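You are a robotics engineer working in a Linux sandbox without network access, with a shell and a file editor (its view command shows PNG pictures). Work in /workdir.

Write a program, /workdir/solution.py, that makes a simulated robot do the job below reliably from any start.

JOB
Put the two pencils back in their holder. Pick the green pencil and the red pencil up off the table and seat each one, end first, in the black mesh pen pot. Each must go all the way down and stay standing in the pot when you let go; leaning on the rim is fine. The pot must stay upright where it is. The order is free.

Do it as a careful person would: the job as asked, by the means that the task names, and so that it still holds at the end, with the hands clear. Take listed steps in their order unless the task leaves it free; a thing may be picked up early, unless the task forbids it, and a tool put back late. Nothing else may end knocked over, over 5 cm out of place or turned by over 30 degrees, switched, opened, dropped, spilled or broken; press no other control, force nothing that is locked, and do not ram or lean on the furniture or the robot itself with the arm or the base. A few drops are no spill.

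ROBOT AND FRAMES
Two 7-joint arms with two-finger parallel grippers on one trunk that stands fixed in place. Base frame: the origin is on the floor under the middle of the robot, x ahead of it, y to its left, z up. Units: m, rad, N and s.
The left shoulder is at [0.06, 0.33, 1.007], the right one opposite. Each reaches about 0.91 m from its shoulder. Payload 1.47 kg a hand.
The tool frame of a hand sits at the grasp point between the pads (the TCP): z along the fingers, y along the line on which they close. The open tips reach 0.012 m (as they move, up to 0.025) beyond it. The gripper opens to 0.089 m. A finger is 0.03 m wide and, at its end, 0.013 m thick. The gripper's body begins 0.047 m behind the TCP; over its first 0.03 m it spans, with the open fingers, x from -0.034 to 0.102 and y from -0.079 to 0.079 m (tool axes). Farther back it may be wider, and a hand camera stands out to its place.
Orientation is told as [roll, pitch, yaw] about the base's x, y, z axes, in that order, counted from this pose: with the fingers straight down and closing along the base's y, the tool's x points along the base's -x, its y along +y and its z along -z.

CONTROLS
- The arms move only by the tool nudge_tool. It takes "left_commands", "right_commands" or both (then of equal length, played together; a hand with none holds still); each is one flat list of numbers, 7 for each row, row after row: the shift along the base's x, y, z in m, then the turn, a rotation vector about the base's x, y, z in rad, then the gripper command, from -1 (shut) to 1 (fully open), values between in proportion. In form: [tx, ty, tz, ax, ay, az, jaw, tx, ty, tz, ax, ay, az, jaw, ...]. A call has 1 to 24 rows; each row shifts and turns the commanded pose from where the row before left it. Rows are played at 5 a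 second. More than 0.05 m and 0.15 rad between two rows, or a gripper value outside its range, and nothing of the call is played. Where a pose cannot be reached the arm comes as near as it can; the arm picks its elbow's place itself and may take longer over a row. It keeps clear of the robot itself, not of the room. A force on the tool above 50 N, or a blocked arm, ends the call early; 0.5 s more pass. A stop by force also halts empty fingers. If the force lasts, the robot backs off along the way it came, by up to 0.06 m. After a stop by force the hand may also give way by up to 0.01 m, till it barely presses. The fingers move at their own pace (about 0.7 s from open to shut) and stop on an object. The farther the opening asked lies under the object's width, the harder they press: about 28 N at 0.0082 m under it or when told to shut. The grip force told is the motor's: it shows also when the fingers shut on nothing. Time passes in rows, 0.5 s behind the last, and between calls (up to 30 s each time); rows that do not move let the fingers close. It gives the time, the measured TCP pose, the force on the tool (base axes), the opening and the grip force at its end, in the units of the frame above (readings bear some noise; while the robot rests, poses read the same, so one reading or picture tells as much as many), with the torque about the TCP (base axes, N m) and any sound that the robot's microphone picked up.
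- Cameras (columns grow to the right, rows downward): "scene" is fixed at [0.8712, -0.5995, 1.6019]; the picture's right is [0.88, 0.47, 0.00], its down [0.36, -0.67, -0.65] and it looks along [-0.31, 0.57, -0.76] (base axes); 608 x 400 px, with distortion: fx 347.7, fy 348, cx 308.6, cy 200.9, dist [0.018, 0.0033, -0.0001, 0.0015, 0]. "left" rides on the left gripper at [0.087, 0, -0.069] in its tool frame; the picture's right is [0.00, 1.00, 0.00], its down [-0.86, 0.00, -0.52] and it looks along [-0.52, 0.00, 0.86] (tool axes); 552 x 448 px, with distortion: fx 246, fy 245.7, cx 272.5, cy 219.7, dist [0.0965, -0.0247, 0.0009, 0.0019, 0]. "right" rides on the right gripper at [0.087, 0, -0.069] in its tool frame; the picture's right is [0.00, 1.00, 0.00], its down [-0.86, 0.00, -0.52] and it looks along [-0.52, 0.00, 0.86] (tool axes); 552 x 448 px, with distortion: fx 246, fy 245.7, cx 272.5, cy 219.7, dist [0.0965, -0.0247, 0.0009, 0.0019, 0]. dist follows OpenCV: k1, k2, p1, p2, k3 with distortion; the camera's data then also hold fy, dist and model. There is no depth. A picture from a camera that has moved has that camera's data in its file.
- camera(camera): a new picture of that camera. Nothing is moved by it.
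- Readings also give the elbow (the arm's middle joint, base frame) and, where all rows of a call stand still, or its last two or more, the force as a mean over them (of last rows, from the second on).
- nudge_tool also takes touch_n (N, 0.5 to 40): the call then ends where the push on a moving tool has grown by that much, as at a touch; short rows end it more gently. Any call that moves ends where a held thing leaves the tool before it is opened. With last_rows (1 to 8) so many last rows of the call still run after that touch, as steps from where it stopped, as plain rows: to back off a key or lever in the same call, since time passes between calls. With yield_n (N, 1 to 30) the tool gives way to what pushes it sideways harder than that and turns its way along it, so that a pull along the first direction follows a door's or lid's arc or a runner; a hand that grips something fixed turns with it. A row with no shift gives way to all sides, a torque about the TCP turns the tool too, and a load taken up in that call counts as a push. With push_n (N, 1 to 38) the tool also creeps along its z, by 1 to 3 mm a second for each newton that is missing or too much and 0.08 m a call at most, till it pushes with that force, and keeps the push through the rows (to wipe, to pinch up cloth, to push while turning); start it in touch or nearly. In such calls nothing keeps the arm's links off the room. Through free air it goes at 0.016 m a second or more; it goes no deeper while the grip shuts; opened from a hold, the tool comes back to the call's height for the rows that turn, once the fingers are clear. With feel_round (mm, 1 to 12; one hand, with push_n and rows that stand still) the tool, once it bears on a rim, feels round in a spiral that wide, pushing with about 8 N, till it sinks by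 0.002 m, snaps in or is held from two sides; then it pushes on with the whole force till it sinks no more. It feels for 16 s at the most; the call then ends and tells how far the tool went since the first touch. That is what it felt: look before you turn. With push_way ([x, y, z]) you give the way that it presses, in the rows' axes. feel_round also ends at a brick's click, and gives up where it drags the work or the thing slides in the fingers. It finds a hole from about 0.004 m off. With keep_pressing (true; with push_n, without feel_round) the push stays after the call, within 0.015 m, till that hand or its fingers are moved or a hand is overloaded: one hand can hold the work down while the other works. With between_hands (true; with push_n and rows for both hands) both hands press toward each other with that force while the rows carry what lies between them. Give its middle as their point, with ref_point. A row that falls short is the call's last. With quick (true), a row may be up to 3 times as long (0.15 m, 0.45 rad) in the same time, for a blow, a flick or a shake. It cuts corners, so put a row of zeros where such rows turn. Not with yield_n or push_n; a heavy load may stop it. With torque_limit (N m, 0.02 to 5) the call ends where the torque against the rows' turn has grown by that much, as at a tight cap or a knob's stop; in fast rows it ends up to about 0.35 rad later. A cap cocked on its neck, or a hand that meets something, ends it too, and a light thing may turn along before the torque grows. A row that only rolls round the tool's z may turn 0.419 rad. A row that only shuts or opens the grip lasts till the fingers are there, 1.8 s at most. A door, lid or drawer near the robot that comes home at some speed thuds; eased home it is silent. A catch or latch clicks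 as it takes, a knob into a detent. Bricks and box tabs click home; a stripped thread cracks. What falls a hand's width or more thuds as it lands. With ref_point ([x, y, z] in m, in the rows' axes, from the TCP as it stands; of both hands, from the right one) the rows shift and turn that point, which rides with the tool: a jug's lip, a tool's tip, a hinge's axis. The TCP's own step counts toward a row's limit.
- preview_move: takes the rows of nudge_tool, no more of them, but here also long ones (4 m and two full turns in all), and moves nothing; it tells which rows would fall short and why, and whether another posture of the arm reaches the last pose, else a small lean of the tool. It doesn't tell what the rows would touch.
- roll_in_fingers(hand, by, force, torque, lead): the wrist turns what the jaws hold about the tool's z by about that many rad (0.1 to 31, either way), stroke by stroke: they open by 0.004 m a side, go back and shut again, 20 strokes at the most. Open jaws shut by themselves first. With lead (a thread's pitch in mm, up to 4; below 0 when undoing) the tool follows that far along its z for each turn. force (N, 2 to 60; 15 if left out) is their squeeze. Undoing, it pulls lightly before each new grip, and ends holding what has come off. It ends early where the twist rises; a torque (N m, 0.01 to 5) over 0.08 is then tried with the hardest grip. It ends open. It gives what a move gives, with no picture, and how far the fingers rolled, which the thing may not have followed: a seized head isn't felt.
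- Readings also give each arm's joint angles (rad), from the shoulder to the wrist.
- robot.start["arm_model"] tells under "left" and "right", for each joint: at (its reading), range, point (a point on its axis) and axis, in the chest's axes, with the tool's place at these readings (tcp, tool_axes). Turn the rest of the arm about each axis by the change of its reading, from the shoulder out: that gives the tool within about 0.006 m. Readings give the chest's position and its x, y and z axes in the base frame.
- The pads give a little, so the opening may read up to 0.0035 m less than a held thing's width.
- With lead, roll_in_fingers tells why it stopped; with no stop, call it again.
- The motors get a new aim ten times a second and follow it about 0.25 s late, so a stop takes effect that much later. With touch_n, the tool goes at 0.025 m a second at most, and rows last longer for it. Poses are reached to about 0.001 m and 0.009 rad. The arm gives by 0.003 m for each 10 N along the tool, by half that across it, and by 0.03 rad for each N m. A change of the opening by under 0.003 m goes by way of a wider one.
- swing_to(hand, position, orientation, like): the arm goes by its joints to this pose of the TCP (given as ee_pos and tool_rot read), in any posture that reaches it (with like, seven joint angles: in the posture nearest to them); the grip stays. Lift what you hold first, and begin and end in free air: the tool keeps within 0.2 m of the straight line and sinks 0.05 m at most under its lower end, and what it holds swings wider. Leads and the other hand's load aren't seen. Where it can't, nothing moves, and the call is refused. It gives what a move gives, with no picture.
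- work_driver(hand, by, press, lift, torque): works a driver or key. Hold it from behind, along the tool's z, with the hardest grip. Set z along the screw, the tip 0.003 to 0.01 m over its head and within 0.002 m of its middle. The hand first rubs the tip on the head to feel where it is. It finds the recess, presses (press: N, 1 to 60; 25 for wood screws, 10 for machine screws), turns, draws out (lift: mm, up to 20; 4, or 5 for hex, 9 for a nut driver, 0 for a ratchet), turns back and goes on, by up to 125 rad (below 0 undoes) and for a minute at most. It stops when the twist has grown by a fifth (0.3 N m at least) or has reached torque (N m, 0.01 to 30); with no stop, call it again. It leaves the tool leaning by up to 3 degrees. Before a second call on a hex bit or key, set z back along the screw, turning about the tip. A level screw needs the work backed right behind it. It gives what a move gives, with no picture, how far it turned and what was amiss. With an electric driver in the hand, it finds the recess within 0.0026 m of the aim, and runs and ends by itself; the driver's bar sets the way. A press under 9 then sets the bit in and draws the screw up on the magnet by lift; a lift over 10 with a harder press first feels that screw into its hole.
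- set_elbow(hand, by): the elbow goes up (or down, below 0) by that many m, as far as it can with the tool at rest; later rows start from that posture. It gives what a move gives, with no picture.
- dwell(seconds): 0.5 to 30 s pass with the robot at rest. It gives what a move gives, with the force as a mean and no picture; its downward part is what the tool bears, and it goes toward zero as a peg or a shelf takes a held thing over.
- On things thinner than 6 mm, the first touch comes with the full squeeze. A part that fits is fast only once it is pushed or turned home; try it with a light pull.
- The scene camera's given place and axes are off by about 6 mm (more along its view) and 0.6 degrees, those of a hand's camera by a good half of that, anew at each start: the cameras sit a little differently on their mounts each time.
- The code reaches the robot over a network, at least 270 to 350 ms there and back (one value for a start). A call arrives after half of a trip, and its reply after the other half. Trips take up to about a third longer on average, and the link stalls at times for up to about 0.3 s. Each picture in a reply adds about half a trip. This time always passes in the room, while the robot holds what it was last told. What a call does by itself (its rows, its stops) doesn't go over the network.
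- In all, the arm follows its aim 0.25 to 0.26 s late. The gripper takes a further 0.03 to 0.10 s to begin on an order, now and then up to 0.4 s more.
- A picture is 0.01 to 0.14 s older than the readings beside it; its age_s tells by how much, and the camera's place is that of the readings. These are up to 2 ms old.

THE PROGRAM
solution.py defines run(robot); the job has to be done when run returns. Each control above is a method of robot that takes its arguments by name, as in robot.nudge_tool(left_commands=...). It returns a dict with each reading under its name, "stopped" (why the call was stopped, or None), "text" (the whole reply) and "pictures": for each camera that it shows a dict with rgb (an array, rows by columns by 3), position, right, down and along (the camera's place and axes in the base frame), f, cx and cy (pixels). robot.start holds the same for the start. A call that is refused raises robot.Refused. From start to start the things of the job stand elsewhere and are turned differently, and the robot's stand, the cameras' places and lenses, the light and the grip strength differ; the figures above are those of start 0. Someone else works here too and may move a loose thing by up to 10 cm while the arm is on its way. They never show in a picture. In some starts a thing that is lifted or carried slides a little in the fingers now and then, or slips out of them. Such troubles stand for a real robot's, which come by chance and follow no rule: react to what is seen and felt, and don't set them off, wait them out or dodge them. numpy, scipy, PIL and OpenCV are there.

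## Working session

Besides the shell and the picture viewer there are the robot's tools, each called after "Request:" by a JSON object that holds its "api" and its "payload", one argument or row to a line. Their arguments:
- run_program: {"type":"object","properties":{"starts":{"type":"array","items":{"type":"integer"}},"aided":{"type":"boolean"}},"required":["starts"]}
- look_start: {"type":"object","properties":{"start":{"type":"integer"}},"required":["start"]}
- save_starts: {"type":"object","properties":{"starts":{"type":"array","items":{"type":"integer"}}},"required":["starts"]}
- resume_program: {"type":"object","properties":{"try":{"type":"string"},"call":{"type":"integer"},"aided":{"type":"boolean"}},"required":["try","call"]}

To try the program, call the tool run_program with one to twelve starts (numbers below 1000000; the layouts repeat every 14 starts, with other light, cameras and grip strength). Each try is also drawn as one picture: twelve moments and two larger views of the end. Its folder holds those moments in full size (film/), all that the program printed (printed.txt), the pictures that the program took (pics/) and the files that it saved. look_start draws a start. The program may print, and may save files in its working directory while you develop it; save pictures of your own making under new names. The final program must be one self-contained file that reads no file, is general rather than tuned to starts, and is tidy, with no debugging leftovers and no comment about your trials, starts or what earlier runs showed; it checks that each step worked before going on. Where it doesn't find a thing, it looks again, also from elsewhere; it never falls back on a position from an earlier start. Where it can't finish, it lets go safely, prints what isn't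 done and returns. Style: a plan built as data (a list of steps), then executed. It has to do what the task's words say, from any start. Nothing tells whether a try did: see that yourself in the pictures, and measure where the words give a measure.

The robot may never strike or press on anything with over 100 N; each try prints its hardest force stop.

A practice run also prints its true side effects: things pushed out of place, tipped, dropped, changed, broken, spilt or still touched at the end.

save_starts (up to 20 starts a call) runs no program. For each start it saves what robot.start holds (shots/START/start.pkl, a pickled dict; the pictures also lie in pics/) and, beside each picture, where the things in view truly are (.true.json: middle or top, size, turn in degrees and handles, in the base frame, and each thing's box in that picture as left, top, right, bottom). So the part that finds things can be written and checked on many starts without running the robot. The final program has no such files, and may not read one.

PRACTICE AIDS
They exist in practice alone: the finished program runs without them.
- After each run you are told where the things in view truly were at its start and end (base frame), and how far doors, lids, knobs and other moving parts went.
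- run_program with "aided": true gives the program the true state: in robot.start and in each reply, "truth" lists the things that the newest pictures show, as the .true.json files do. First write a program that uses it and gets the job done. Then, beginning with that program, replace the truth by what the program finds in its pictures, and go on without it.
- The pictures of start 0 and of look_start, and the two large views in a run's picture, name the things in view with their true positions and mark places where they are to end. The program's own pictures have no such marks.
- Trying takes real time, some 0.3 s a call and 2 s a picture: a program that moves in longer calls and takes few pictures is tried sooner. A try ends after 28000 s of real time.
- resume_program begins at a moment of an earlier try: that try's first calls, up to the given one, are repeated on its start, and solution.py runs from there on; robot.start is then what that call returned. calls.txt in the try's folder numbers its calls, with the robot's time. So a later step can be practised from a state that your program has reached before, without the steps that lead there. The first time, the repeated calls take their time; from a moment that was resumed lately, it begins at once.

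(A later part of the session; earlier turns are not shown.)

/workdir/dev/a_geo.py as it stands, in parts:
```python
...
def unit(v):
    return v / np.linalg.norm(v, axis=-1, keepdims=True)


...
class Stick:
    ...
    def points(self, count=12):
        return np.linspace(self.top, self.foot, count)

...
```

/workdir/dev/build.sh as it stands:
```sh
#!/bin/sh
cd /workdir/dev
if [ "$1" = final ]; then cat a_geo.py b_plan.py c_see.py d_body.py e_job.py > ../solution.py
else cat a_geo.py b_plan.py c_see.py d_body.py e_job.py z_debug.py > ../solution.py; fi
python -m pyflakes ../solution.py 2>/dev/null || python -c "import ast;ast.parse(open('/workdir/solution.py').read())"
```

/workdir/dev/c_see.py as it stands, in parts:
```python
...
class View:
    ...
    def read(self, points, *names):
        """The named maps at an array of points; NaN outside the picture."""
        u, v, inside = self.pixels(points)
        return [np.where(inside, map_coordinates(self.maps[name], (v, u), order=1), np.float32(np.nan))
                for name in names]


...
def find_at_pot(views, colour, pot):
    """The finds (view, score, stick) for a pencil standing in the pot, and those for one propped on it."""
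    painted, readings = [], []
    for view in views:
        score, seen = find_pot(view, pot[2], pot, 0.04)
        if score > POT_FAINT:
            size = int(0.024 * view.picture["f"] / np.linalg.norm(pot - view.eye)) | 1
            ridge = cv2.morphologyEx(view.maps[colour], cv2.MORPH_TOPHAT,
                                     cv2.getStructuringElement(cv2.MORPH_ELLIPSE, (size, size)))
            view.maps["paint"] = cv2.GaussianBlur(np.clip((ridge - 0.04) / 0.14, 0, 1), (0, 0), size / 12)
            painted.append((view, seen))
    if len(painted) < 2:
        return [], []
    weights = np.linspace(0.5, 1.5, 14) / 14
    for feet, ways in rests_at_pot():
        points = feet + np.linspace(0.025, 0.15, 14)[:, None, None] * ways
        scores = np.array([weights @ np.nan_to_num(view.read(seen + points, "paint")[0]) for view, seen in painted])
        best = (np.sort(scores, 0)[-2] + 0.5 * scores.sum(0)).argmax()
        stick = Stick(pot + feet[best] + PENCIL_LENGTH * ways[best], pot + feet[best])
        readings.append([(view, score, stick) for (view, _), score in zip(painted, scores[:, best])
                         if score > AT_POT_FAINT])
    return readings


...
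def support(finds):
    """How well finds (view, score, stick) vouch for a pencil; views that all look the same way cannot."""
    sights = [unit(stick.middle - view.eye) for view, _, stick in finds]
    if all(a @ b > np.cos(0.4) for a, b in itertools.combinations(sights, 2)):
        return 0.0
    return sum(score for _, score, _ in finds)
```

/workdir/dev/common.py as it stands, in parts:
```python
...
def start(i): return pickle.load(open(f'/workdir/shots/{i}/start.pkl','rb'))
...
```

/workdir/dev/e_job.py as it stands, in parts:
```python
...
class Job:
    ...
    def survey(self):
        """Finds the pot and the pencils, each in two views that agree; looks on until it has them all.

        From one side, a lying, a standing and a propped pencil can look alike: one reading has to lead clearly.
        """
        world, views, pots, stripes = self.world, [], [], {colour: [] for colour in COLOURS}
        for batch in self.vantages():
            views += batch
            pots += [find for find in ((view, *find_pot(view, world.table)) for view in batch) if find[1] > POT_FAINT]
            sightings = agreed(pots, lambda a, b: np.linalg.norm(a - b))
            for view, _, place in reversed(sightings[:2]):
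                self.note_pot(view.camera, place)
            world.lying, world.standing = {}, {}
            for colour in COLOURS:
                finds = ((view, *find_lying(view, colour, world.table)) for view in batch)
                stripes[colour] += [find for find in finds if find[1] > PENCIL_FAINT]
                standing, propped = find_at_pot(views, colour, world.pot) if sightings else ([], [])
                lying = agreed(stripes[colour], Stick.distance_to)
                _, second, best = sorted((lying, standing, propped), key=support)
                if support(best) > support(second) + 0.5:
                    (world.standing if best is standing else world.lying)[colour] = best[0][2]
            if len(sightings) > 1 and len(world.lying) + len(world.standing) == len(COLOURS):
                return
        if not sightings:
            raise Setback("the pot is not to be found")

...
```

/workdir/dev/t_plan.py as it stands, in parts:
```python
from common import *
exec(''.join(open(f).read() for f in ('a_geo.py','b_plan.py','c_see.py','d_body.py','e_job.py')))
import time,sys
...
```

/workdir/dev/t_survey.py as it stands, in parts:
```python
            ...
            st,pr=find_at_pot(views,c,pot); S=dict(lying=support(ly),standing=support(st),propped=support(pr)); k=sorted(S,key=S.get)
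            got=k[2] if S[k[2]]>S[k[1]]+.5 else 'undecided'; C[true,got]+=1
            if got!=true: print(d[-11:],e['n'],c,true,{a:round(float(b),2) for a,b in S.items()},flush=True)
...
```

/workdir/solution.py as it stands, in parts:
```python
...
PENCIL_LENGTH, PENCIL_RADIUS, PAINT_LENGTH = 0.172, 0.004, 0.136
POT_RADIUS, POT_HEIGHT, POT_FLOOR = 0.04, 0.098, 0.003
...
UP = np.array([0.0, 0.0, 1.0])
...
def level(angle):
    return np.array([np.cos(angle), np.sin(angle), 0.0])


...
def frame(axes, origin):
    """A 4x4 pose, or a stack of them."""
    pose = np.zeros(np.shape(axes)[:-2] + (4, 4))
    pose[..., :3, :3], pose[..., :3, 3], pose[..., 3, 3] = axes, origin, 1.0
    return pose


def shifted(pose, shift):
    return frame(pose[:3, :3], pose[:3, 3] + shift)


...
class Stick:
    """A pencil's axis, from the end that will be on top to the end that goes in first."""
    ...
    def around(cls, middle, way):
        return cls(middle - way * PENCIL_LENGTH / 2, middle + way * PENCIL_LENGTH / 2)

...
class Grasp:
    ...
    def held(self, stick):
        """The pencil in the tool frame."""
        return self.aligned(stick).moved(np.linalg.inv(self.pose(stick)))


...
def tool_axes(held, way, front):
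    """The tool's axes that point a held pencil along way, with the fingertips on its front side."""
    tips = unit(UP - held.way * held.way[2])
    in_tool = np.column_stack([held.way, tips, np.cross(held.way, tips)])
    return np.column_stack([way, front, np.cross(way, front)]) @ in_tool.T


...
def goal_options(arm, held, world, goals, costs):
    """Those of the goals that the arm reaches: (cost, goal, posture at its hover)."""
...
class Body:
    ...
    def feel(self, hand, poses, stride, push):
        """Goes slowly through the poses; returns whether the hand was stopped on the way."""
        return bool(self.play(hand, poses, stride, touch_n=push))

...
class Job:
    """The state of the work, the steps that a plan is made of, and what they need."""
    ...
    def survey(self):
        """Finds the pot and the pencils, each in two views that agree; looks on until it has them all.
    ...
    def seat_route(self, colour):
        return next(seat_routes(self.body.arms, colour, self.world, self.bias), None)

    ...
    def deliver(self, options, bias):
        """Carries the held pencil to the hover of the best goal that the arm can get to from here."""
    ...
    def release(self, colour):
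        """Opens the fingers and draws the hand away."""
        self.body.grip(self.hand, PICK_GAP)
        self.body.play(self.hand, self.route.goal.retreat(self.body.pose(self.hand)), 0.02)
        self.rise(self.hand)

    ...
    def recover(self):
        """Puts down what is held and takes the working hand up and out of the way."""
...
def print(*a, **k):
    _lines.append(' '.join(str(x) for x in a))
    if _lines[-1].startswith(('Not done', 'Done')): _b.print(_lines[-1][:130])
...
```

View /workdir/m_008_start28.png

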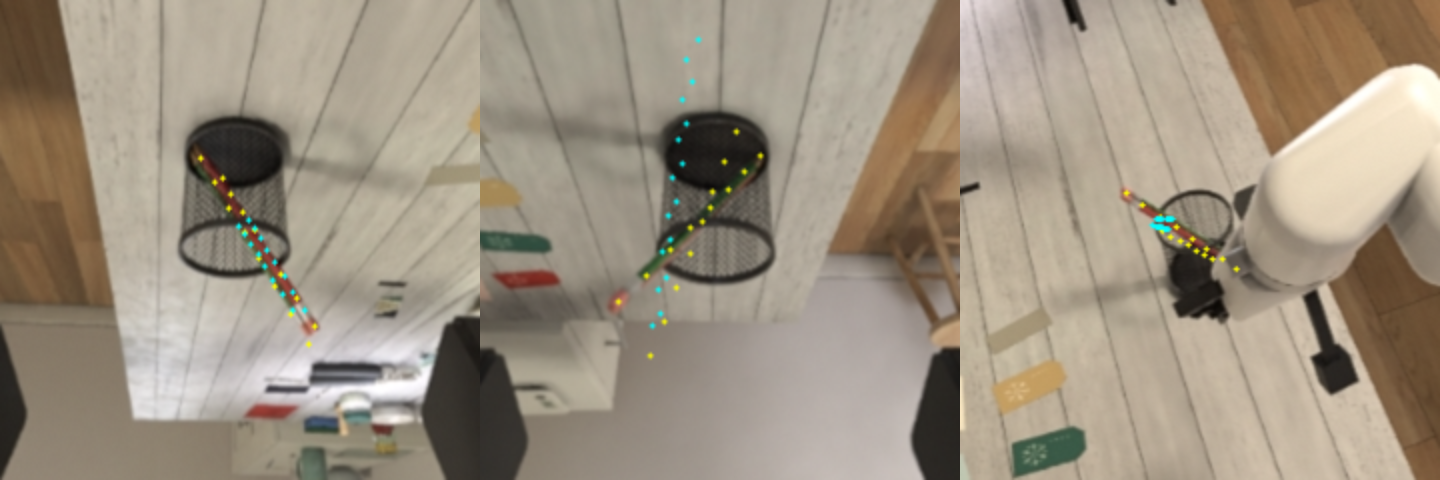

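View /workdir/m_010_start50.png

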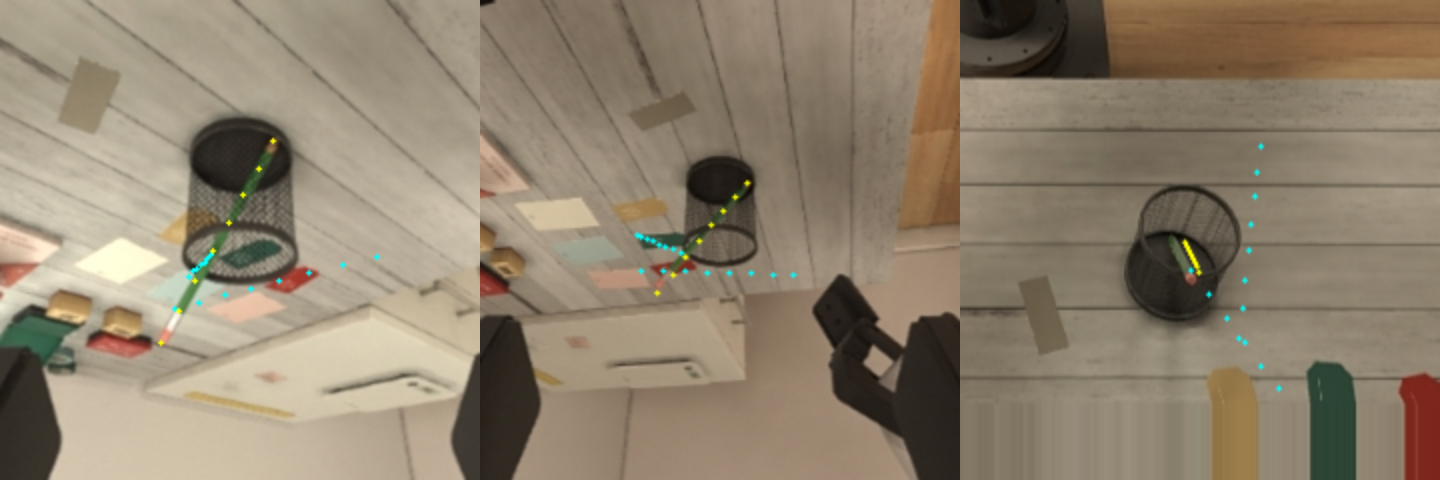

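```bash
cd /workdir/dev; python - <<'EOF'
s=open('c_see.py').read()
old='''        scores = np.array([weights @ np.nan_to_num(view.read(seen + points, "paint")[0]) for view, seen in painted])
'''
new='''        scores = []
        for view, seen in painted:
            sideways = np.linalg.norm(np.cross(ways, unit(seen + points[7] - view.eye)), axis=1)
            scores.append(np.minimum(sideways / 0.6, 1) * (weights @ np.nan_to_num(view.read(seen + points, "paint")[0])))
        scores = np.array(scores)
'''
assert old in s
s=s.replace(old,new)
open('c_see.py','w').write(s)
s=open('e_job.py').read()
s=s.replace("if support(best) > support(second) + 0.5:","if support(best) > max(support(second), 0.3) + 0.5:")
open('e_job.py','w').write(s)
s=open('t_survey.py').read()
s=s.replace("S[k[2]]>S[k[1]]+.5","S[k[2]]>max(S[k[1]],.3)+.5")
open('t_survey.py','w').write(s)
EOF
python t_s2.py 008_start28 96 010_start50 115 008_start25 160 009_start38 108 010_start42 77 012_start52 5 | grep -v "lying t"; grep -n "camera\|Setback" ../runs/012_start52/debug.txt | head -20 | cut -c1-220
```

```text
Counter()
008_start28 96 [0.69  0.054 0.76 ] [[0.702, 0.042, 0.835], [0.704, 0.05, 0.835]]
green t 1.56
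   st [('right', np.float64(0.75))] Stick(top=array([0.7472, 0.0198, 0.9067]), foot=array([0.6582, 0.0516, 0.763 ]))
   pr [('right', np.float64(0.78))] Stick(top=array([0.7491, 0.088 , 0.862 ]), foot=array([ 0.665, -0.062,  0.862]))
red t 1.48
   st [('left', np.float64(0.88)), ('scene', np.float64(0.88))] Stick(top=array([0.7482, 0.0449, 0.9083]), foot=array([0.6582, 0.0642, 0.763 ]))
   pr [('left', np.float64(0.81)), ('scene', np.float64(0.78))] Stick(top=array([ 0.7498, -0.0016,  0.862 ]), foot=array([0.665, 0.148, 0.862]))
[0.85, 0.78, 0.35] 1.4716999530792236
010_start50 115 [0.78 0.13 0.76] [[0.794, 0.124, 0.835], [0.674, -0.328, 0.764]]
green t 1.46
   st [('left', np.float64(0.79)), ('right', np.float64(0.74))] Stick(top=array([0.8417, 0.109 , 0.904 ]), foot=array([0.7482, 0.1402, 0.763 ]))
   pr [('left', np.float64(0.84)), ('right', np.float64(0.3)), ('scene', np.float64(0.26))] Stick(top=array([0.8074, 0.0975, 0.9096]), foot=array([0.845, 0.181, 0.764]))
red t 1.72
   st [] None
   pr [('left', np.float64(0.26)), ('right', np.float64(0.27))] Stick(top=array([0.8717, 0.143 , 0.862 ]), foot=array([0.706, 0.189, 0.862]))
[0.8, 0.74, 0.45] 1.3445017337799072
008_start25 160 [ 0.687 -0.147  0.76 ] [[0.704, -0.146, 0.837], [0.7, -0.139, 0.835]]
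green t 1.64
   st [('right', np.float64(0.87)), ('scene', np.float64(0.9))] Stick(top=array([ 0.7483, -0.1317,  0.9104]), foot=array([ 0.6636, -0.1578,  0.763 ]))
   pr [('right', np.float64(0.64)), ('scene', np.float64(0.61))] Stick(top=array([ 0.7446, -0.0843,  0.862 ]), foot=array([ 0.676, -0.242,  0.862]))
red t 1.56
   st [('left', np.float64(0.74)), ('right', np.float64(0.47)), ('scene', np.float64(0.73))] Stick(top=array([ 0.7435, -0.12  ,  0.9057]), foot=array([ 0.6552, -0.1578,  0.763 ]))
   pr [('right', np.float64(0.45)), ('scene', np.float64(0.4))] Stick(top=array([ 0.7265, -0.1035,  0.862 ]), foot=array([ 0.662, -0.263,  0.862]))
[0.69, 0.8, 0.42] 1.3453304767608643
009_start38 108 [ 0.861 -0.162  0.76 ] [[0.873, -0.156, 0.838], [0.877, -0.163, 0.836]]
green t 1.64
   st [('left', np.float64(0.86)), ('right', np.float64(0.86)), ('scene', np.float64(0.61))] Stick(top=array([ 0.9197, -0.156 ,  0.9093]), foot=array([ 0.8292, -0.156 ,  0.763 ]))
   pr [('right', np.float64(0.73)), ('scene', np.float64(0.49))] Stick(top=array([ 0.9129, -0.1328,  0.862 ]), foot=array([ 0.787, -0.25 ,  0.862]))
red t 1.56
   st [('right', np.float64(0.73)), ('scene', np.float64(0.74))] Stick(top=array([ 0.924 , -0.1602,  0.906 ]), foot=array([ 0.8292, -0.1728,  0.763 ]))
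   pr [('right', np.float64(0.7)), ('scene', np.float64(0.66))] Stick(top=array([ 0.9268, -0.1407,  0.862 ]), foot=array([ 0.794, -0.25 ,  0.862]))
[0.84, 0.81, 0.37] 1.3110299110412598
010_start42 77 [0.689 0.055 0.76 ] [[0.703, 0.046, 0.835], [0.704, 0.062, 0.836]]
green t 1.46
   st [('left', np.float64(0.57)), ('right', np.float64(0.63))] Stick(top=array([0.7477, 0.0442, 0.9093]), foot=array([0.6572, 0.0442, 0.763 ]))
   pr [('left', np.float64(0.76))] Stick(top=array([0.7376, 0.0615, 0.9039]), foot=array([ 0.691, -0.027,  0.764]))
red t 1.23
   st [('left', np.float64(0.73)), ('right', np.float64(0.72)), ('scene', np.float64(0.71))] Stick(top=array([0.7523, 0.061 , 0.9063]), foot=array([0.6572, 0.061 , 0.763 ]))
   pr [('left', np.float64(0.89))] Stick(top=array([0.7442, 0.0261, 0.862 ]), foot=array([0.65 , 0.17 , 0.862]))
[0.7, 0.63, 0.64] 1.2653045654296875
012_start52 5 [ 0.861 -0.162  0.76 ] [[0.816, 0.239, 0.764], [0.888, -0.153, 0.861]]
green t 1.0
   st [] None
   pr [] None
red t 1.06
   st [('scene', np.float64(0.39))] Stick(top=array([ 0.8645, -0.095 ,  0.9026]), foot=array([ 0.846 , -0.1938,  0.763 ]))
   pr [('scene', np.float64(0.67))] Stick(top=array([ 0.8115, -0.0732,  0.862 ]), foot=array([ 0.934, -0.194,  0.862]))
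[0.31, 0.07, 0.66] 1.100456714630127
[51984, 53055]
3:   [3] camera left [('cil', [0.816, 0.239, 0.764], 35.0, 0), ('pot', [0.861, -0.162, 0.809], -10.0, 0), ('cil', [0.888, -0.153, 0.861], -46.0, 51)]
4:   [4] camera right [('cil', [0.816, 0.239, 0.764], 35.0, 0), ('pot', [0.861, -0.162, 0.809], -10.0, 0), ('cil', [0.888, -0.153, 0.861], -46.0, 51)]
5:   [5] camera scene [('cil', [0.816, 0.239, 0.764], 35.0, 0), ('pot', [0.861, -0.162, 0.809], -10.0, 0), ('cil', [0.888, -0.153, 0.861], -46.0, 51)]
25:   [8] camera left [('cil', [0.816, 0.239, 0.764], 35.0, 0), ('pot', [0.861, -0.162, 0.809], -10.0, 0), ('cil', [0.888, -0.153, 0.861], -46.0, 51)]
26:   [9] camera right [('cil', [0.816, 0.239, 0.764], 35.0, 0), ('pot', [0.861, -0.162, 0.809], -10.0, 0), ('cil', [0.888, -0.153, 0.861], -46.0, 51)]
47:   [12] camera left [('cil', [0.816, 0.239, 0.764], 35.0, 0), ('pot', [0.861, -0.162, 0.809], -10.0, 0), ('cil', [0.888, -0.153, 0.861], -46.0, 51)]
48:   [13] camera right [('cil', [0.816, 0.239, 0.764], 35.0, 0), ('pot', [0.861, -0.162, 0.809], -10.0, 0), ('cil', [0.888, -0.153, 0.861], -46.0, 51)]
77:   [17] camera left [('cil', [0.816, 0.239, 0.764], 35.0, 0), ('pot', [0.861, -0.162, 0.809], -10.0, 0), ('cil', [0.888, -0.153, 0.861], -46.0, 51)]
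78:   [18] camera right [('cil', [0.816, 0.239, 0.764], 35.0, 0), ('pot', [0.861, -0.162, 0.809], -10.0, 0), ('cil', [0.888, -0.153, 0.861], -46.0, 51)]
84:   [22] camera left [('cil', [0.816, 0.239, 0.764], 35.0, 0), ('pot', [0.861, -0.162, 0.809], -10.0, 0), ('cil', [0.888, -0.153, 0.861], -46.0, 51)]
85:   [23] camera right [('cil', [0.816, 0.239, 0.764], 35.0, 0), ('pot', [0.861, -0.162, 0.809], -10.0, 0), ('cil', [0.888, -0.153, 0.861], -46.0, 51)]
91:   [27] camera left [('cil', [0.816, 0.239, 0.764], 35.0, 0), ('pot', [0.861, -0.162, 0.809], -10.0, 0), ('cil', [0.888, -0.153, 0.861], -46.0, 51)]
92:   [28] camera right [('cil', [0.816, 0.239, 0.764], 35.0, 0), ('pot', [0.861, -0.162, 0.809], -10.0, 0), ('cil', [0.888, -0.153, 0.861], -46.0, 51)]
98:   [32] camera left [('cil', [0.816, 0.239, 0.764], 35.0, 0), ('pot', [0.861, -0.162, 0.809], -10.0, 0), ('cil', [0.888, -0.153, 0.861], -46.0, 51)]
99:   [33] camera right [('cil', [0.816, 0.239, 0.764], 35.0, 0), ('pot', [0.861, -0.162, 0.809], -10.0, 0), ('cil', [0.888, -0.153, 0.861], -46.0, 51)]
111:   [41] camera left [('cil', [0.793, 0.224, 0.764], 34.0, 18), ('pot', [0.861, -0.162, 0.809], -10.0, 0), ('cil', [0.888, -0.153, 0.861], -46.0, 51)]
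112:   [42] camera right [('cil', [0.793, 0.224, 0.764], 34.0, 18), ('pot', [0.861, -0.162, 0.809], -10.0, 0), ('cil', [0.888, -0.153, 0.861], -46.0, 51)]
113:   [43] camera scene [('cil', [0.793, 0.224, 0.764], 34.0, 18), ('pot', [0.861, -0.162, 0.809], -10.0, 0), ('cil', [0.888, -0.153, 0.861], -46.0, 51)]
138:   [48] camera right [('cil', [0.793, 0.224, 0.764], 34.0, 18), ('pot', [0.861, -0.162, 0.809], -10.0, 0), ('cil', [0.888, -0.153, 0.861], -46.0, 51)]
139:   [49] camera left [('cil', [0.793, 0.224, 0.764], 34.0, 18), ('pot', [0.861, -0.162, 0.809], -10.0, 0), ('cil', [0.888, -0.153, 0.861], -46.0, 51)]
```

```bash
cd /workdir/dev; cat > x_prop.py <<'EOF'

_normal=_run
@dataclass
class Any(Rest):
    def pose(self, held, world):
        w=self.place.way; axes = tool_axes(held, w, unit(-UP+w*w[2]))
        return frame(axes, self.place.middle - axes @ held.middle)
    def hover(self, held, world):
        return shifted(self.pose(held, world), (0.05 if MODE=='rim' else 0.11) * UP)
def _run(robot):
    global Job, MODE
    job=Job(robot); body=job.body; job.survey(); w=job.world
    MODE='rim' if int(abs(robot.start['left_ee_pos'][0])*1e4)%2 else 'lean'
    for _ in range(4):
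      try:
        job.recover(); job.survey()
        colour=[c for c in w.lying if job.seat_route(c)][-1]
        for act in (Job.choose_seat,Job.approach,Job.take): act(job,colour)
        goals=[]
        for a in np.arange(16)*np.pi/8:
            d=level(a)
            if MODE=='rim': goals.append(Any(Stick.around(w.pot+(POT_HEIGHT+PENCIL_RADIUS)*UP-0.02*d+0.01*level(a+1.57),d)))
            else:
                foot=w.pot+0.11*d+0.004*UP; prop=w.pot+0.044*d+0.1*UP; goals.append(Any(Stick(foot+0.172*unit(prop-foot),foot)))
        job.deliver(lambda arm,held,world: goal_options(arm,held,world,goals,np.zeros(len(goals))),lambda g:0)
        pose=job.route.goal.pose(job.held,w)
        body.feel(job.hand,[shifted(pose,0.012*UP)],0.004,2); body.feel(job.hand,[shifted(pose,-0.001*UP)],0.001,1)
        job.release(colour); job.route=None
        break
      except Setback as e: print('setup trouble',e)
    _b.print(MODE,[(o['centre'],o['yaw']) for o in robot.camera(camera='scene')['truth'] if o['name'] in('pencil','pen pot')])
    print('SETUP DONE')
    w.lying={}; w.standing={}
    J=Job; Job=lambda r: job
    _normal(robot)
EOF
./build.sh; cat x_prop.py >> ../solution.py; (python t_survey.py '008_*' '012_*' '009_*' > /tmp/s1 2>&1 &)
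```

```text
(no output)
```

Request:
{"api": "run_program", "payload": {
  "starts": [56,57,58,59,60,62],
  "aided": true
}}

```text
start 56: the program ran to its end; ended at 663 s after 228 calls; force stops 0; side effects: pencil on the floor; pencil was dropped, not set down; picture: runs/013_start56/film.png
truly, at the start (base frame, m): pencil middle [0.756, 0.19, 0.764], turned -33.0 degrees; pen pot middle [0.689, 0.055, 0.809], turned 91.0 degrees; pencil middle [0.815, -0.253, 0.764], turned 40.0 degrees
truly, at the end (base frame, m): pencil middle [0.703, 0.047, 0.835], turned 168.0 degrees; pen pot middle [0.689, 0.055, 0.809], turned 91.0 degrees; pencil middle [0.418, 0.023, 0.004], turned -23.0 degrees
truly, parts that move: punch pliers handle turns from 0 (shut) to 19 (open) degrees: -0 at the start, -0 to -0 on the way, -0 at the end; finished flipbook cover turns from 0 (shut) to 160 (open) degrees: -0 at the start, -0 to -0 on the way, -0 at the end; finished flipbook flap turns from -8 (shut) to 150 (open) degrees: -0 at the start, -0 to -0 on the way, -0 at the end; closure flap turns from 0 (shut) to 178 (open) degrees: 163 at the start, 163 to 163 on the way, 163 at the end; corner rounder lever turns from 0 (shut) to 16 (open) degrees: -0 at the start, -0 to -0 on the way, -0 at the end; black flipbook cover turns from 0 (shut) to 178 (open) degrees: -0 at the start, -0 to -0 on the way, -0 at the end; corner rounder punch slides from 0 (shut) to 7 (open) mm: -0 at the start, -0 to -0 on the way, -0 at the end
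lean [([0.756, 0.19, 0.764], -33.0), ([0.689, 0.055, 0.809], 91.0), ([0.418, 0.023, 0.004], -23.0)]
Not done: the red pencil is not in the pot

start 57: the program ran to its end; ended at 618 s after 232 calls; force stops 0; side effects: none; picture: runs/013_start57/film.png
truly, at the start (base frame, m): pencil middle [0.551, 0.291, 0.764], turned -99.0 degrees; pen pot middle [0.699, 0.185, 0.809], turned -32.0 degrees; pencil middle [0.659, -0.175, 0.764], turned -2.0 degrees
truly, at the end (base frame, m): pencil middle [0.715, 0.185, 0.835], turned 172.0 degrees; pen pot middle [0.699, 0.185, 0.809], turned -32.0 degrees; pencil middle [0.713, 0.174, 0.836], turned -13.0 degrees
truly, parts that move: corner rounder lever turns from 0 (shut) to 16 (open) degrees: -0 at the start, -0 to -0 on the way, -0 at the end; corner rounder punch slides from 0 (shut) to 7 (open) mm: -0 at the start, -0 to -0 on the way, -0 at the end; punch pliers handle turns from 0 (shut) to 19 (open) degrees: -0 at the start, -0 to -0 on the way, -0 at the end; finished flipbook cover turns from 0 (shut) to 160 (open) degrees: -0 at the start, -0 to -0 on the way, -0 at the end; finished flipbook flap turns from -8 (shut) to 150 (open) degrees: -0 at the start, -0 to -0 on the way, -0 at the end; closure flap turns from 0 (shut) to 178 (open) degrees: 163 at the start, 163 to 163 on the way, 163 at the end
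rim [([0.551, 0.291, 0.764], -99.0), ([0.699, 0.185, 0.809], -32.0), ([0.618, -0.244, 0.808], -6.0)]
Done: both pencils stand in the pot.

start 58: the program ran to its end; ended at 554 s after 212 calls; force stops 0; side effects: none; picture: runs/013_start58/film.png
truly, at the start (base frame, m): pencil middle [0.869, 0.117, 0.764], turned 16.0 degrees; pen pot middle [0.676, 0.02, 0.809], turned 20.0 degrees; pencil middle [0.827, -0.281, 0.764], turned -46.0 degrees
truly, at the end (base frame, m): pencil middle [0.687, 0.033, 0.836], turned -157.0 degrees; pen pot middle [0.676, 0.02, 0.809], turned 20.0 degrees; pencil middle [0.692, 0.024, 0.836], turned 27.0 degrees
truly, parts that move: punch pliers handle turns from 0 (shut) to 19 (open) degrees: -0 at the start, -0 to -0 on the way, -0 at the end; closure flap turns from 0 (shut) to 178 (open) degrees: 163 at the start, 163 to 163 on the way, 163 at the end; finished flipbook flap turns from -8 (shut) to 150 (open) degrees: -0 at the start, -0 to -0 on the way, -0 at the end; finished flipbook cover turns from 0 (shut) to 160 (open) degrees: -0 at the start, -0 to -0 on the way, -0 at the end; corner rounder lever turns from 0 (shut) to 16 (open) degrees: -0 at the start, -0 to -0 on the way, -0 at the end; corner rounder punch slides from 0 (shut) to 7 (open) mm: -0 at the start, -0 to -0 on the way, -0 at the end
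lean [([0.869, 0.117, 0.764], 16.0), ([0.676, 0.02, 0.809], 20.0), ([0.736, -0.128, 0.809], -69.0)]
Done: both pencils stand in the pot.

start 59: the program ran to its end; ended at 355 s after 142 calls; force stops 0; side effects: none; picture: runs/013_start59/film.png
truly, at the start (base frame, m): pencil middle [0.687, 0.066, 0.764], turned -54.0 degrees; pen pot middle [0.784, -0.25, 0.809], turned 135.0 degrees; pencil middle [0.765, -0.416, 0.764], turned 94.0 degrees
truly, at the end (base frame, m): pencil middle [0.789, -0.236, 0.835], turned -128.0 degrees; pen pot middle [0.784, -0.25, 0.809], turned 135.0 degrees; pencil middle [0.799, -0.24, 0.836], turned 55.0 degrees
truly, parts that move: punch pliers handle turns from 0 (shut) to 19 (open) degrees: -0 at the start, -0 to -0 on the way, -0 at the end; closure flap turns from 0 (shut) to 178 (open) degrees: 163 at the start, 163 to 163 on the way, 163 at the end; finished flipbook flap turns from -8 (shut) to 150 (open) degrees: -0 at the start, -0 to -0 on the way, -0 at the end; finished flipbook cover turns from 0 (shut) to 160 (open) degrees: -0 at the start, -0 to -0 on the way, -0 at the end; corner rounder lever turns from 0 (shut) to 16 (open) degrees: -0 at the start, -0 to -0 on the way, -0 at the end
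rim [([0.687, 0.066, 0.764], -54.0), ([0.784, -0.25, 0.809], 135.0), ([0.767, -0.238, 0.861], -180.0)]
Done: both pencils stand in the pot.

start 60: the program ran to its end; ended at 488 s after 178 calls; force stops 0; side effects: none; picture: runs/013_start60/film.png
truly, at the start (base frame, m): pencil middle [0.657, 0.25, 0.764], turned 74.0 degrees; pen pot middle [0.633, -0.003, 0.809], turned 16.0 degrees; pencil middle [0.678, -0.301, 0.764], turned 87.0 degrees
truly, at the end (base frame, m): pencil middle [0.651, -0.004, 0.836], turned -25.0 degrees; pen pot middle [0.633, -0.003, 0.809], turned 16.0 degrees; pencil middle [0.644, -0.013, 0.838], turned 171.0 degrees
truly, parts that move: punch pliers handle turns from 0 (shut) to 19 (open) degrees: -0 at the start, -0 to -0 on the way, -0 at the end; closure flap turns from 0 (shut) to 178 (open) degrees: 163 at the start, 163 to 163 on the way, 163 at the end; finished flipbook cover turns from 0 (shut) to 160 (open) degrees: -0 at the start, -0 to -0 on the way, -0 at the end; finished flipbook flap turns from -8 (shut) to 150 (open) degrees: -0 at the start, -0 to -0 on the way, -0 at the end; corner rounder lever turns from 0 (shut) to 16 (open) degrees: -0 at the start, -0 to -0 on the way, -0 at the end
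lean [([0.657, 0.25, 0.764], 74.0), ([0.633, -0.003, 0.809], 16.0), ([0.668, -0.301, 0.809], 85.0)]
Done: both pencils stand in the pot.

start 62: the program ran to its end; ended at 592 s after 254 calls; force stops 0; side effects: none; picture: runs/013_start62/film.png
truly, at the start (base frame, m): pencil middle [0.798, 0.051, 0.764], turned -49.0 degrees; pen pot middle [0.815, -0.165, 0.809], turned -41.0 degrees; pencil middle [0.686, -0.3, 0.764], turned 87.0 degrees
truly, at the end (base frame, m): pencil middle [0.832, -0.171, 0.836], turned 1.0 degrees; pen pot middle [0.815, -0.165, 0.809], turned -41.0 degrees; pencil middle [0.83, -0.163, 0.835], turned -179.0 degrees
truly, parts that move: corner rounder lever turns from 0 (shut) to 16 (open) degrees: -0 at the start, -0 to -0 on the way, -0 at the end; punch pliers handle turns from 0 (shut) to 19 (open) degrees: -0 at the start, -0 to -0 on the way, -0 at the end; finished flipbook cover turns from 0 (shut) to 160 (open) degrees: -0 at the start, -0 to -0 on the way, -0 at the end; finished flipbook flap turns from -8 (shut) to 150 (open) degrees: -0 at the start, -0 to -0 on the way, -0 at the end; corner rounder punch slides from 0 (shut) to 7 (open) mm: -0 at the start, -0 to -0 on the way, -0 at the end; closure flap turns from 0 (shut) to 178 (open) degrees: 163 at the start, 163 to 163 on the way, 163 at the end
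lean [([0.798, 0.051, 0.764], -49.0), ([0.815, -0.165, 0.809], -41.0), ([0.684, -0.301, 0.809], 86.0)]
Done: both pencils stand in the pot.
```

```bash
cd /workdir/dev; for s in 56 57 58 59 60 62; do echo == $s; grep -n "setup trouble\|SETUP DONE\|Setback" ../runs/013_start$s/debug.txt | cut -c1-200; done; grep -v "find_" ../runs/013_start56/debug.txt | sed -n 1,75p | cut -c1-230; cat /tmp/s1
```

```text
== 56
58:setup trouble there is no way to the goal with this hold
106:setup trouble there is no way to the goal with this hold
154:setup trouble there is no way to the goal with this hold
225:SETUP DONE
== 57
99:setup trouble there is no way to the goal with this hold
195:setup trouble there is no way to the goal with this hold
291:setup trouble there is no way to the goal with this hold
387:setup trouble there is no way to the goal with this hold
389:SETUP DONE
== 58
59:setup trouble the pencil is not in the fingers
103:setup trouble there is no way to the goal with this hold
153:setup trouble stopped in row 15 (right hand): the held thing left the tool; the commanded pose is now the measured one
196:setup trouble there is no way to the goal with this hold
198:SETUP DONE
254:Setback: stopped in row 14 (right hand): the held thing left the tool; the commanded pose is now the measured one
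300:Setback: the pencil is not in the fingers
== 59
85:SETUP DONE
135:Setback: stopped in row 15 (right hand): the held thing left the tool; the commanded pose is now the measured one
== 60
58:setup trouble there is no way to the goal with this hold
106:setup trouble there is no way to the goal with this hold
154:setup trouble there is no way to the goal with this hold
202:setup trouble there is no way to the goal with this hold
204:SETUP DONE
== 62
58:setup trouble there is no way to the goal with this hold
106:setup trouble there is no way to the goal with this hold
154:setup trouble there is no way to the goal with this hold
216:setup trouble there is no way to the goal with this hold
218:SETUP DONE
343:Setback: stopped in row 14 (left hand): the held thing left the tool; the commanded pose is now the measured one
390:Setback: the pencil is not in the fingers
442:Setback: stopped in row 12 (left hand): the held thing left the tool; the commanded pose is now the measured one
   [1] t=8.3 swing_to left rows=0 [0.5232, 0.1734, 1.0066] gap 0.0888 0.0 F [1.0, 0.5, 0.2] q [ 0.18 -0.24  0.09  2.33  0.36  0.64  2.48]  
   [2] t=15.0 swing_to right rows=0 [0.5393, -0.0954, 1.0064] gap 0.0888 0.1 F [0.4, -0.7, 0.0] q [ 0.36 -0.09  0.04  2.19  0.32  0.62  2.51]  
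   [3] camera left [('cil', [0.756, 0.19, 0.764], -33.0, 0), ('pot', [0.689, 0.055, 0.809], 91.0, 0), ('cil', [0.815, -0.253, 0.764], 40.0, 0)]
   [4] camera right [('cil', [0.756, 0.19, 0.764], -33.0, 0), ('pot', [0.689, 0.055, 0.809], 91.0, 0), ('cil', [0.815, -0.253, 0.764], 40.0, 0)]
   [5] camera scene [('cil', [0.756, 0.19, 0.764], -33.0, 0), ('pot', [0.689, 0.055, 0.809], 91.0, 0), ('cil', [0.815, -0.253, 0.764], 40.0, 0)]
      route right Grasp(way=array([0.7563, 0.6542, 0.    ]), tilt=0.2, flip=-1, back=0.04, skew=0.0, depth=0.0) Seat(heading=np.float64(0.544785287322467), lean=0.25, aside=0.0)
   [6] t=27.2 swing_to left rows=0 [0.5613, 0.2226, 1.0365] gap 0.0888 0.0 F [0.1, -0.1, -0.2] q [-0.05 -0.15  0.11  2.15  0.62  0.84  1.9 ]  
   [7] t=29.4 swing_to right rows=0 [0.7123, -0.2862, 1.0378] gap 0.0888 0.0 F [-0.1, 0.1, 0.2] q [-0.    0.52  0.04  1.18  0.11  1.29  2.43]  
   [8] t=31.6 nudge_tool right rows=6 [0.7688, -0.2817, 0.8936] gap 0.0888 0.0 F [0.0, -0.3, -0.4] q [0.02 0.81 0.03 1.11 0.12 1.06 2.42]  
   [9] camera right [('cil', [0.756, 0.19, 0.764], -33.0, 0), ('pot', [0.689, 0.055, 0.809], 91.0, 0), ('cil', [0.815, -0.253, 0.764], 40.0, 0)]
   [10] camera left [('cil', [0.756, 0.19, 0.764], -33.0, 0), ('pot', [0.689, 0.055, 0.809], 91.0, 0), ('cil', [0.815, -0.253, 0.764], 40.0, 0)]
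   [11] t=34.8 nudge_tool right rows=3 [0.7685, -0.2818, 0.8942] gap 0.0299 0.0 F [0.1, -0.2, -0.3] q [0.02 0.81 0.03 1.12 0.12 1.06 2.42]  
   [12] t=35.8 nudge_tool right rows=1 [0.7695, -0.2858, 0.8984] gap 0.0299 0.0 F [0.1, -0.4, 0.6] q [0.01 0.81 0.03 1.11 0.12 1.07 2.42]  
   [13] t=40.9 nudge_tool right rows=21 [0.781, -0.2851, 0.8032] gap 0.0299 0.1 F [-1.1, -0.2, 0.3] q [0.02 0.96 0.02 1.11 0.13 0.92 2.4 ]  
   [14] camera right [('cil', [0.756, 0.19, 0.764], -33.0, 0), ('pot', [0.689, 0.055, 0.809], 91.0, 0), ('cil', [0.815, -0.253, 0.764], 40.0, 0)]
   [15] camera left [('cil', [0.756, 0.19, 0.764], -33.0, 0), ('pot', [0.689, 0.055, 0.809], 91.0, 0), ('cil', [0.815, -0.253, 0.764], 40.0, 0)]
   [16] t=45.8 nudge_tool right rows=18 [0.7833, -0.2849, 0.7877] gap 0.0299 0.1 F [0.8, 0.1, 0.1] q [0.02 1.   0.02 1.08 0.14 0.91 2.39] stopped in row 14 (right hand): the force on the tool changed by as much as was asked; the c
   [17] t=47.6 nudge_tool right rows=3 [0.7833, -0.2849, 0.7878] gap 0.007 27.8 F [-0.3, -0.6, 0.4] q [0.02 1.   0.02 1.08 0.14 0.91 2.39]  
   [18] t=49.3 nudge_tool right rows=4 [0.78, -0.2864, 0.8299] gap 0.0063 27.4 F [0.6, 0.8, 0.0] q [0.02 0.93 0.01 1.09 0.14 0.98 2.39]  
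setup trouble there is no way to the goal with this hold
   [19] preview every row is in reach
   [20] t=53.2 nudge_tool right rows=11 [0.7827, -0.2837, 0.8346] gap 0.0063 27.7 F [-0.8, 0.2, 0.0] q [0.03 0.93 0.01 1.07 0.14 0.98 2.4 ]  
   [21] t=55.8 nudge_tool right rows=9 [0.7827, -0.2837, 0.7989] gap 0.0063 27.1 F [-0.2, 1.0, 0.5] q [0.02 0.98 0.01 1.1  0.15 0.91 2.39]  
   [22] t=58.9 nudge_tool right rows=15 [0.7835, -0.2848, 0.7877] gap 0.0063 28.0 F [-0.2, -0.1, 0.7] q [0.03 1.   0.   1.09 0.15 0.9  2.39] stopped in row 11 (right hand): the force on the tool changed by as much as was asked; th
   [23] t=60.6 nudge_tool right rows=3 [0.7835, -0.2848, 0.7876] gap 0.03 0.1 F [-0.1, -1.1, 0.0] q [0.03 1.   0.   1.09 0.15 0.9  2.39]  
   [24] t=63.8 nudge_tool right rows=11 [0.7242, -0.2896, 1.0212] gap 0.03 0.1 F [0.5, -0.6, 0.4] q [ 0.04  0.56 -0.03  1.16  0.15  1.26  2.42]  
   [25] t=65.6 nudge_tool right rows=3 [0.7241, -0.2895, 1.0211] gap 0.0884 0.1 F [-0.6, 0.1, -0.2] q [ 0.04  0.56 -0.03  1.16  0.15  1.27  2.42]  
   [26] t=67.4 swing_to left rows=0 [0.534, 0.1738, 1.0066] gap 0.0888 0.0 F [-0.2, 0.2, 0.2] q [ 0.16 -0.2   0.11  2.3   0.35  0.63  2.48]  
   [27] t=69.7 swing_to right rows=0 [0.5499, -0.0936, 1.0072] gap 0.0884 0.1 F [-0.5, 0.2, -0.2] q [ 0.27 -0.06  0.13  2.15  0.33  0.63  2.52]  
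   [28] camera left [('cil', [0.756, 0.19, 0.764], -33.0, 0), ('pot', [0.689, 0.055, 0.809], 91.0, 0), ('cil', [0.818, -0.256, 0.764], 40.0, 18)]
   [29] camera right [('cil', [0.756, 0.19, 0.764], -33.0, 0), ('pot', [0.689, 0.055, 0.809], 91.0, 0), ('cil', [0.818, -0.256, 0.764], 40.0, 18)]
   [30] camera scene [('cil', [0.756, 0.19, 0.764], -33.0, 0), ('pot', [0.689, 0.055, 0.809], 91.0, 0), ('cil', [0.818, -0.256, 0.764], 40.0, 18)]
      route right Grasp(way=array([0.7672, 0.6414, 0.    ]), tilt=0.2, flip=-1, back=0.04, skew=0.0, depth=0.0) Seat(heading=np.float64(0.5436178394419924), lean=0.25, aside=0.0)
   [31] t=80.1 swing_to left rows=0 [0.5615, 0.2221, 1.0362] gap 0.0888 0.0 F [0.5, 0.2, 0.3] q [-0.1  -0.15  0.16  2.15  0.64  0.84  1.9 ]  
   [32] t=82.3 swing_to right rows=0 [0.716, -0.278, 1.0372] gap 0.0884 0.1 F [-0.7, 0.0, -0.1] q [0.02 0.54 0.02 1.16 0.12 1.29 2.46]  
   [33] t=84.5 nudge_tool right rows=6 [0.7718, -0.2743, 0.8976] gap 0.0884 0.1 F [-0.1, 0.0, -0.5] q [0.04 0.82 0.01 1.08 0.13 1.08 2.44]  
   [34] camera right [('cil', [0.756, 0.19, 0.764], -33.0, 0), ('pot', [0.689, 0.055, 0.809], 91.0, 0), ('cil', [0.818, -0.256, 0.764], 40.0, 18)]
   [35] camera left [('cil', [0.756, 0.19, 0.764], -33.0, 0), ('pot', [0.689, 0.055, 0.809], 91.0, 0), ('cil', [0.818, -0.256, 0.764], 40.0, 18)]
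   [36] t=87.8 nudge_tool right rows=3 [0.772, -0.2748, 0.8984] gap 0.0305 0.1 F [-1.1, -0.1, 0.2] q [0.04 0.82 0.01 1.08 0.13 1.08 2.44]  
   [37] t=88.8 nudge_tool right rows=1 [0.7732, -0.287, 0.8975] gap 0.0305 0.1 F [0.9, 0.0, 0.4] q [0.02 0.83 0.01 1.07 0.13 1.08 2.41]  
   [38] t=93.9 nudge_tool right rows=21 [0.7853, -0.2887, 0.8019] gap 0.0305 0.0 F [-0.2, 0.8, -0.3] q [0.   0.99 0.04 1.07 0.11 0.93 2.4 ]  
   [39] camera right [('cil', [0.756, 0.19, 0.764], -33.0, 0), ('pot', [0.689, 0.055, 0.809], 91.0, 0), ('cil', [0.818, -0.256, 0.764], 40.0, 18)]
   [40] camera left [('cil', [0.756, 0.19, 0.764], -33.0, 0), ('pot', [0.689, 0.055, 0.809], 91.0, 0), ('cil', [0.818, -0.256, 0.764], 40.0, 18)]
   [41] t=98.7 nudge_tool right rows=17 [0.7862, -0.2866, 0.7874] gap 0.0305 0.1 F [0.1, -0.3, 0.8] q [0.   1.02 0.04 1.06 0.12 0.91 2.4 ] stopped in row 13 (right hand): the force on the tool changed by as much as was asked; the 
   [42] t=100.6 nudge_tool right rows=3 [0.7862, -0.2867, 0.7876] gap 0.0063 27.6 F [-0.3, 0.0, 0.4] q [0.01 1.02 0.04 1.06 0.12 0.91 2.4 ]  
   [43] t=102.2 nudge_tool right rows=4 [0.7832, -0.2877, 0.8321] gap 0.0063 27.6 F [-0.8, 0.6, -0.6] q [0.01 0.95 0.03 1.05 0.12 1.   2.41]  
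setup trouble there is no way to the goal with this hold
   [44] preview every row is in reach
   [45] t=106.5 nudge_tool right rows=11 [0.787, -0.2864, 0.8324] gap 0.0063 27.7 F [0.3, -0.6, -0.4] q [0.   0.96 0.03 1.03 0.12 0.99 2.4 ]  
   [46] t=109.3 nudge_tool right rows=9 [0.7865, -0.2867, 0.7975] gap 0.0063 27.4 F [-0.3, -0.4, -0.2] q [0.01 1.   0.02 1.05 0.13 0.93 2.4 ]  
   [47] t=112.4 nudge_tool right rows=14 [0.7868, -0.2862, 0.7874] gap 0.0063 28.0 F [0.0, -0.6, -0.3] q [0.02 1.02 0.02 1.06 0.13 0.91 2.4 ] stopped in row 11 (right hand): the force on the tool changed by as much as was asked; t
   [48] t=114.2 nudge_tool right rows=3 [0.7865, -0.286, 0.7876] gap 0.03 0.1 F [-0.1, -0.6, -0.3] q [0.01 1.02 0.03 1.06 0.13 0.91 2.39]  
   [49] t=117.3 nudge_tool right rows=11 [0.7273, -0.2935, 1.0187] gap 0.03 0.0 F [0.4, -1.0, -1.1] q [ 0.02  0.58 -0.01  1.14  0.14  1.27  2.42]  
   [50] t=119.2 nudge_tool right rows=3 [0.7274, -0.2931, 1.0188] gap 0.0889 0.1 F [0.1, -0.4, 0.5] q [ 0.02  0.58 -0.01  1.14  0.14  1.27  2.42]  
   [51] t=121.0 swing_to left rows=0 [0.5334, 0.1736, 1.0068] gap 0.0888 0.1 F [-0.7, 0.2, -1.2] q [ 0.17 -0.21  0.09  2.3   0.36  0.63  2.48]  
   [52] t=123.4 swing_to right rows=0 [0.5499, -0.0929, 1.0067] gap 0.0889 0.0 F [0.3, 0.4, -0.9] q [ 0.24 -0.06  0.16  2.15  0.32  0.62  2.52]  
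   [53] camera left [('cil', [0.756, 0.19, 0.764], -33.0, 0), ('pot', [0.689, 0.055, 0.809], 91.0, 0), ('cil', [0.819, -0.256, 0.764], 40.0, 0)]
   [54] camera right [('cil', [0.756, 0.19, 0.764], -33.0, 0), ('pot', [0.689, 0.055, 0.809], 91.0, 0), ('cil', [0.819, -0.256, 0.764], 40.0, 0)]
   [55] camera scene [('cil', [0.756, 0.19, 0.764], -33.0, 0), ('pot', [0.689, 0.055, 0.809], 91.0, 0), ('cil', [0.819, -0.256, 0.764], 40.0, 0)]
      route right Grasp(way=array([0.7662, 0.6427, 0.    ]), tilt=0.2, flip=1, back=0.04, skew=0.0, depth=0.0) Seat(heading=np.float64(-0.3363821605580076), lean=0.25, aside=0.0)
   [56] t=138.2 swing_to left rows=0 [0.6636, 0.2614, 1.0363] gap 0.0888 0.1 F [0.2, 0.1, 0.2] q [-0.26  0.42  0.22  1.4   0.5   1.33  1.5 ]  
   [57] t=142.8 swing_to right rows=0 [0.713, -0.2824, 1.0374] gap 0.0889 0.0 F [0.3, 0.3, -0.5] q [-0.04  0.52  0.1   1.18  0.08  1.28 -0.67]  
   [58] t=145.1 nudge_tool right rows=6 [0.7657, -0.2762, 0.896] gap 0.0889 0.1 F [-1.3, -0.2, 0.5] q [-0.02  0.8   0.1   1.13  0.05  1.06 -0.67]  
   [59] camera right [('cil', [0.756, 0.19, 0.764], -33.0, 0), ('pot', [0.689, 0.055, 0.809], 91.0, 0), ('cil', [0.819, -0.256, 0.764], 40.0, 0)]
   [60] camera left [('cil', [0.756, 0.19, 0.764], -33.0, 0), ('pot', [0.689, 0.055, 0.809], 91.0, 0), ('cil', [0.819, -0.256, 0.764], 40.0, 0)]
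   [61] t=148.3 nudge_tool right rows=3 [0.7656, -0.2761, 0.8964] gap 0.0294 0.1 F [-0.2, 0.2, -0.4] q [-0.02  0.8   0.1   1.13  0.05  1.06 -0.67]  
   [62] t=149.4 nudge_tool right rows=1 [0.7742, -0.2799, 0.8978] gap 0.0294 0.1 F [-0.7, -0.1, 0.6] q [-0.02  0.83  0.1   1.08  0.06  1.07 -0.69]  
   [63] t=154.4 nudge_tool right rows=21 [0.7872, -0.28, 0.8032] gap 0.0294 0.0 F [-0.7, -0.1, -0.8] q [-0.02  1.    0.1   1.04  0.05  0.94 -0.7 ]  
   [64] camera right [('cil', [0.756, 0.19, 0.764], -33.0, 0), ('pot', [0.689, 0.055, 0.809], 91.0, 0), ('cil', [0.819, -0.256, 0.764], 40.0, 0)]
   [65] camera left [('cil', [0.756, 0.19, 0.764], -33.0, 0), ('pot', [0.689, 0.055, 0.809], 91.0, 0), ('cil', [0.819, -0.256, 0.764], 40.0, 0)]
   [66] t=159.4 nudge_tool right rows=18 [0.7882, -0.2781, 0.7875] gap 0.0294 0.3 F [-0.3, -0.6, 1.4] q [-0.01  1.04  0.1   1.03  0.05  0.93 -0.7 ] stopped in row 14 (right hand): the force on the tool changed by as much as was as
   [67] t=161.3 nudge_tool right rows=3 [0.7886, -0.2794, 0.7876] gap 0.0071 27.5 F [0.1, 0.0, 1.7] q [-0.01  1.04  0.1   1.02  0.05  0.93 -0.7 ]  
   [68] t=162.9 nudge_tool right rows=4 [0.7864, -0.2791, 0.8321] gap 0.0071 27.7 F [-0.4, 0.1, -0.5] q [-0.02  0.97  0.1   1.02  0.04  1.   -0.7 ]  
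setup trouble there is no way to the goal with this hold
   [69] preview every row is in reach
008_start19 82 green standing {'lying': 0.0, 'standing': 0.0, 'propped': 0.0}
008_start22 35 red lying {'lying': 0.0, 'standing': 0.0, 'propped': 0.0}
008_start22 44 red lying {'lying': 0.0, 'standing': 0.0, 'propped': 0.0}
008_start22 59 red lying {'lying': 0.0, 'standing': 0.0, 'propped': 0.0}
008_start24 70 green lying {'lying': 0.0, 'standing': 0.0, 'propped': 0.0}
008_start24 70 red standing {'lying': 0.0, 'standing': 1.12, 'propped': 0.87}
008_start27 26 green lying {'lying': 0.0, 'standing': 0.0, 'propped': 0.0}
008_start27 65 green lying {'lying': 0.0, 'standing': 0.0, 'propped': 0.0}
008_start28 96 green standing {'lying': 0.0, 'standing': 0.0, 'propped': 0.0}
008_start28 96 red standing {'lying': 0.0, 'standing': 1.75, 'propped': 1.59}
009_start31 122 red standing {'lying': 0.0, 'standing': 0.0, 'propped': 0.0}
009_start35 95 red standing {'lying': 0.0, 'standing': 0.0, 'propped': 0.0}
009_start36 25 red lying {'lying': 0.0, 'standing': 0.0, 'propped': 0.0}
009_start36 61 red lying {'lying': 0.0, 'standing': 0.0, 'propped': 0.0}
009_start36 100 red lying {'lying': 0.0, 'standing': 0.0, 'propped': 0.0}
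009_start36 126 red lying {'lying': 0.0, 'standing': 0.0, 'propped': 0.0}
009_start36 164 red lying {'lying': 0.0, 'standing': 0.0, 'propped': 0.0}
009_start38 108 red standing {'lying': 0.0, 'standing': 1.47, 'propped': 1.36}
009_start40 81 red lying {'lying': 0.0, 'standing': 0.0, 'propped': 0.0}
009_start40 120 green standing {'lying': 0.0, 'standing': 1.18, 'propped': 1.02}
012_start52 5 red propped {'lying': 0.0, 'standing': 0.0, 'propped': 0.0}
Counter({('standing', 'standing'): 89, ('lying', 'lying'): 70, ('lying', 'undecided'): 12, ('standing', 'undecided'): 8, ('propped', 'propped'): 4, ('propped', 'undecided'): 1})
```

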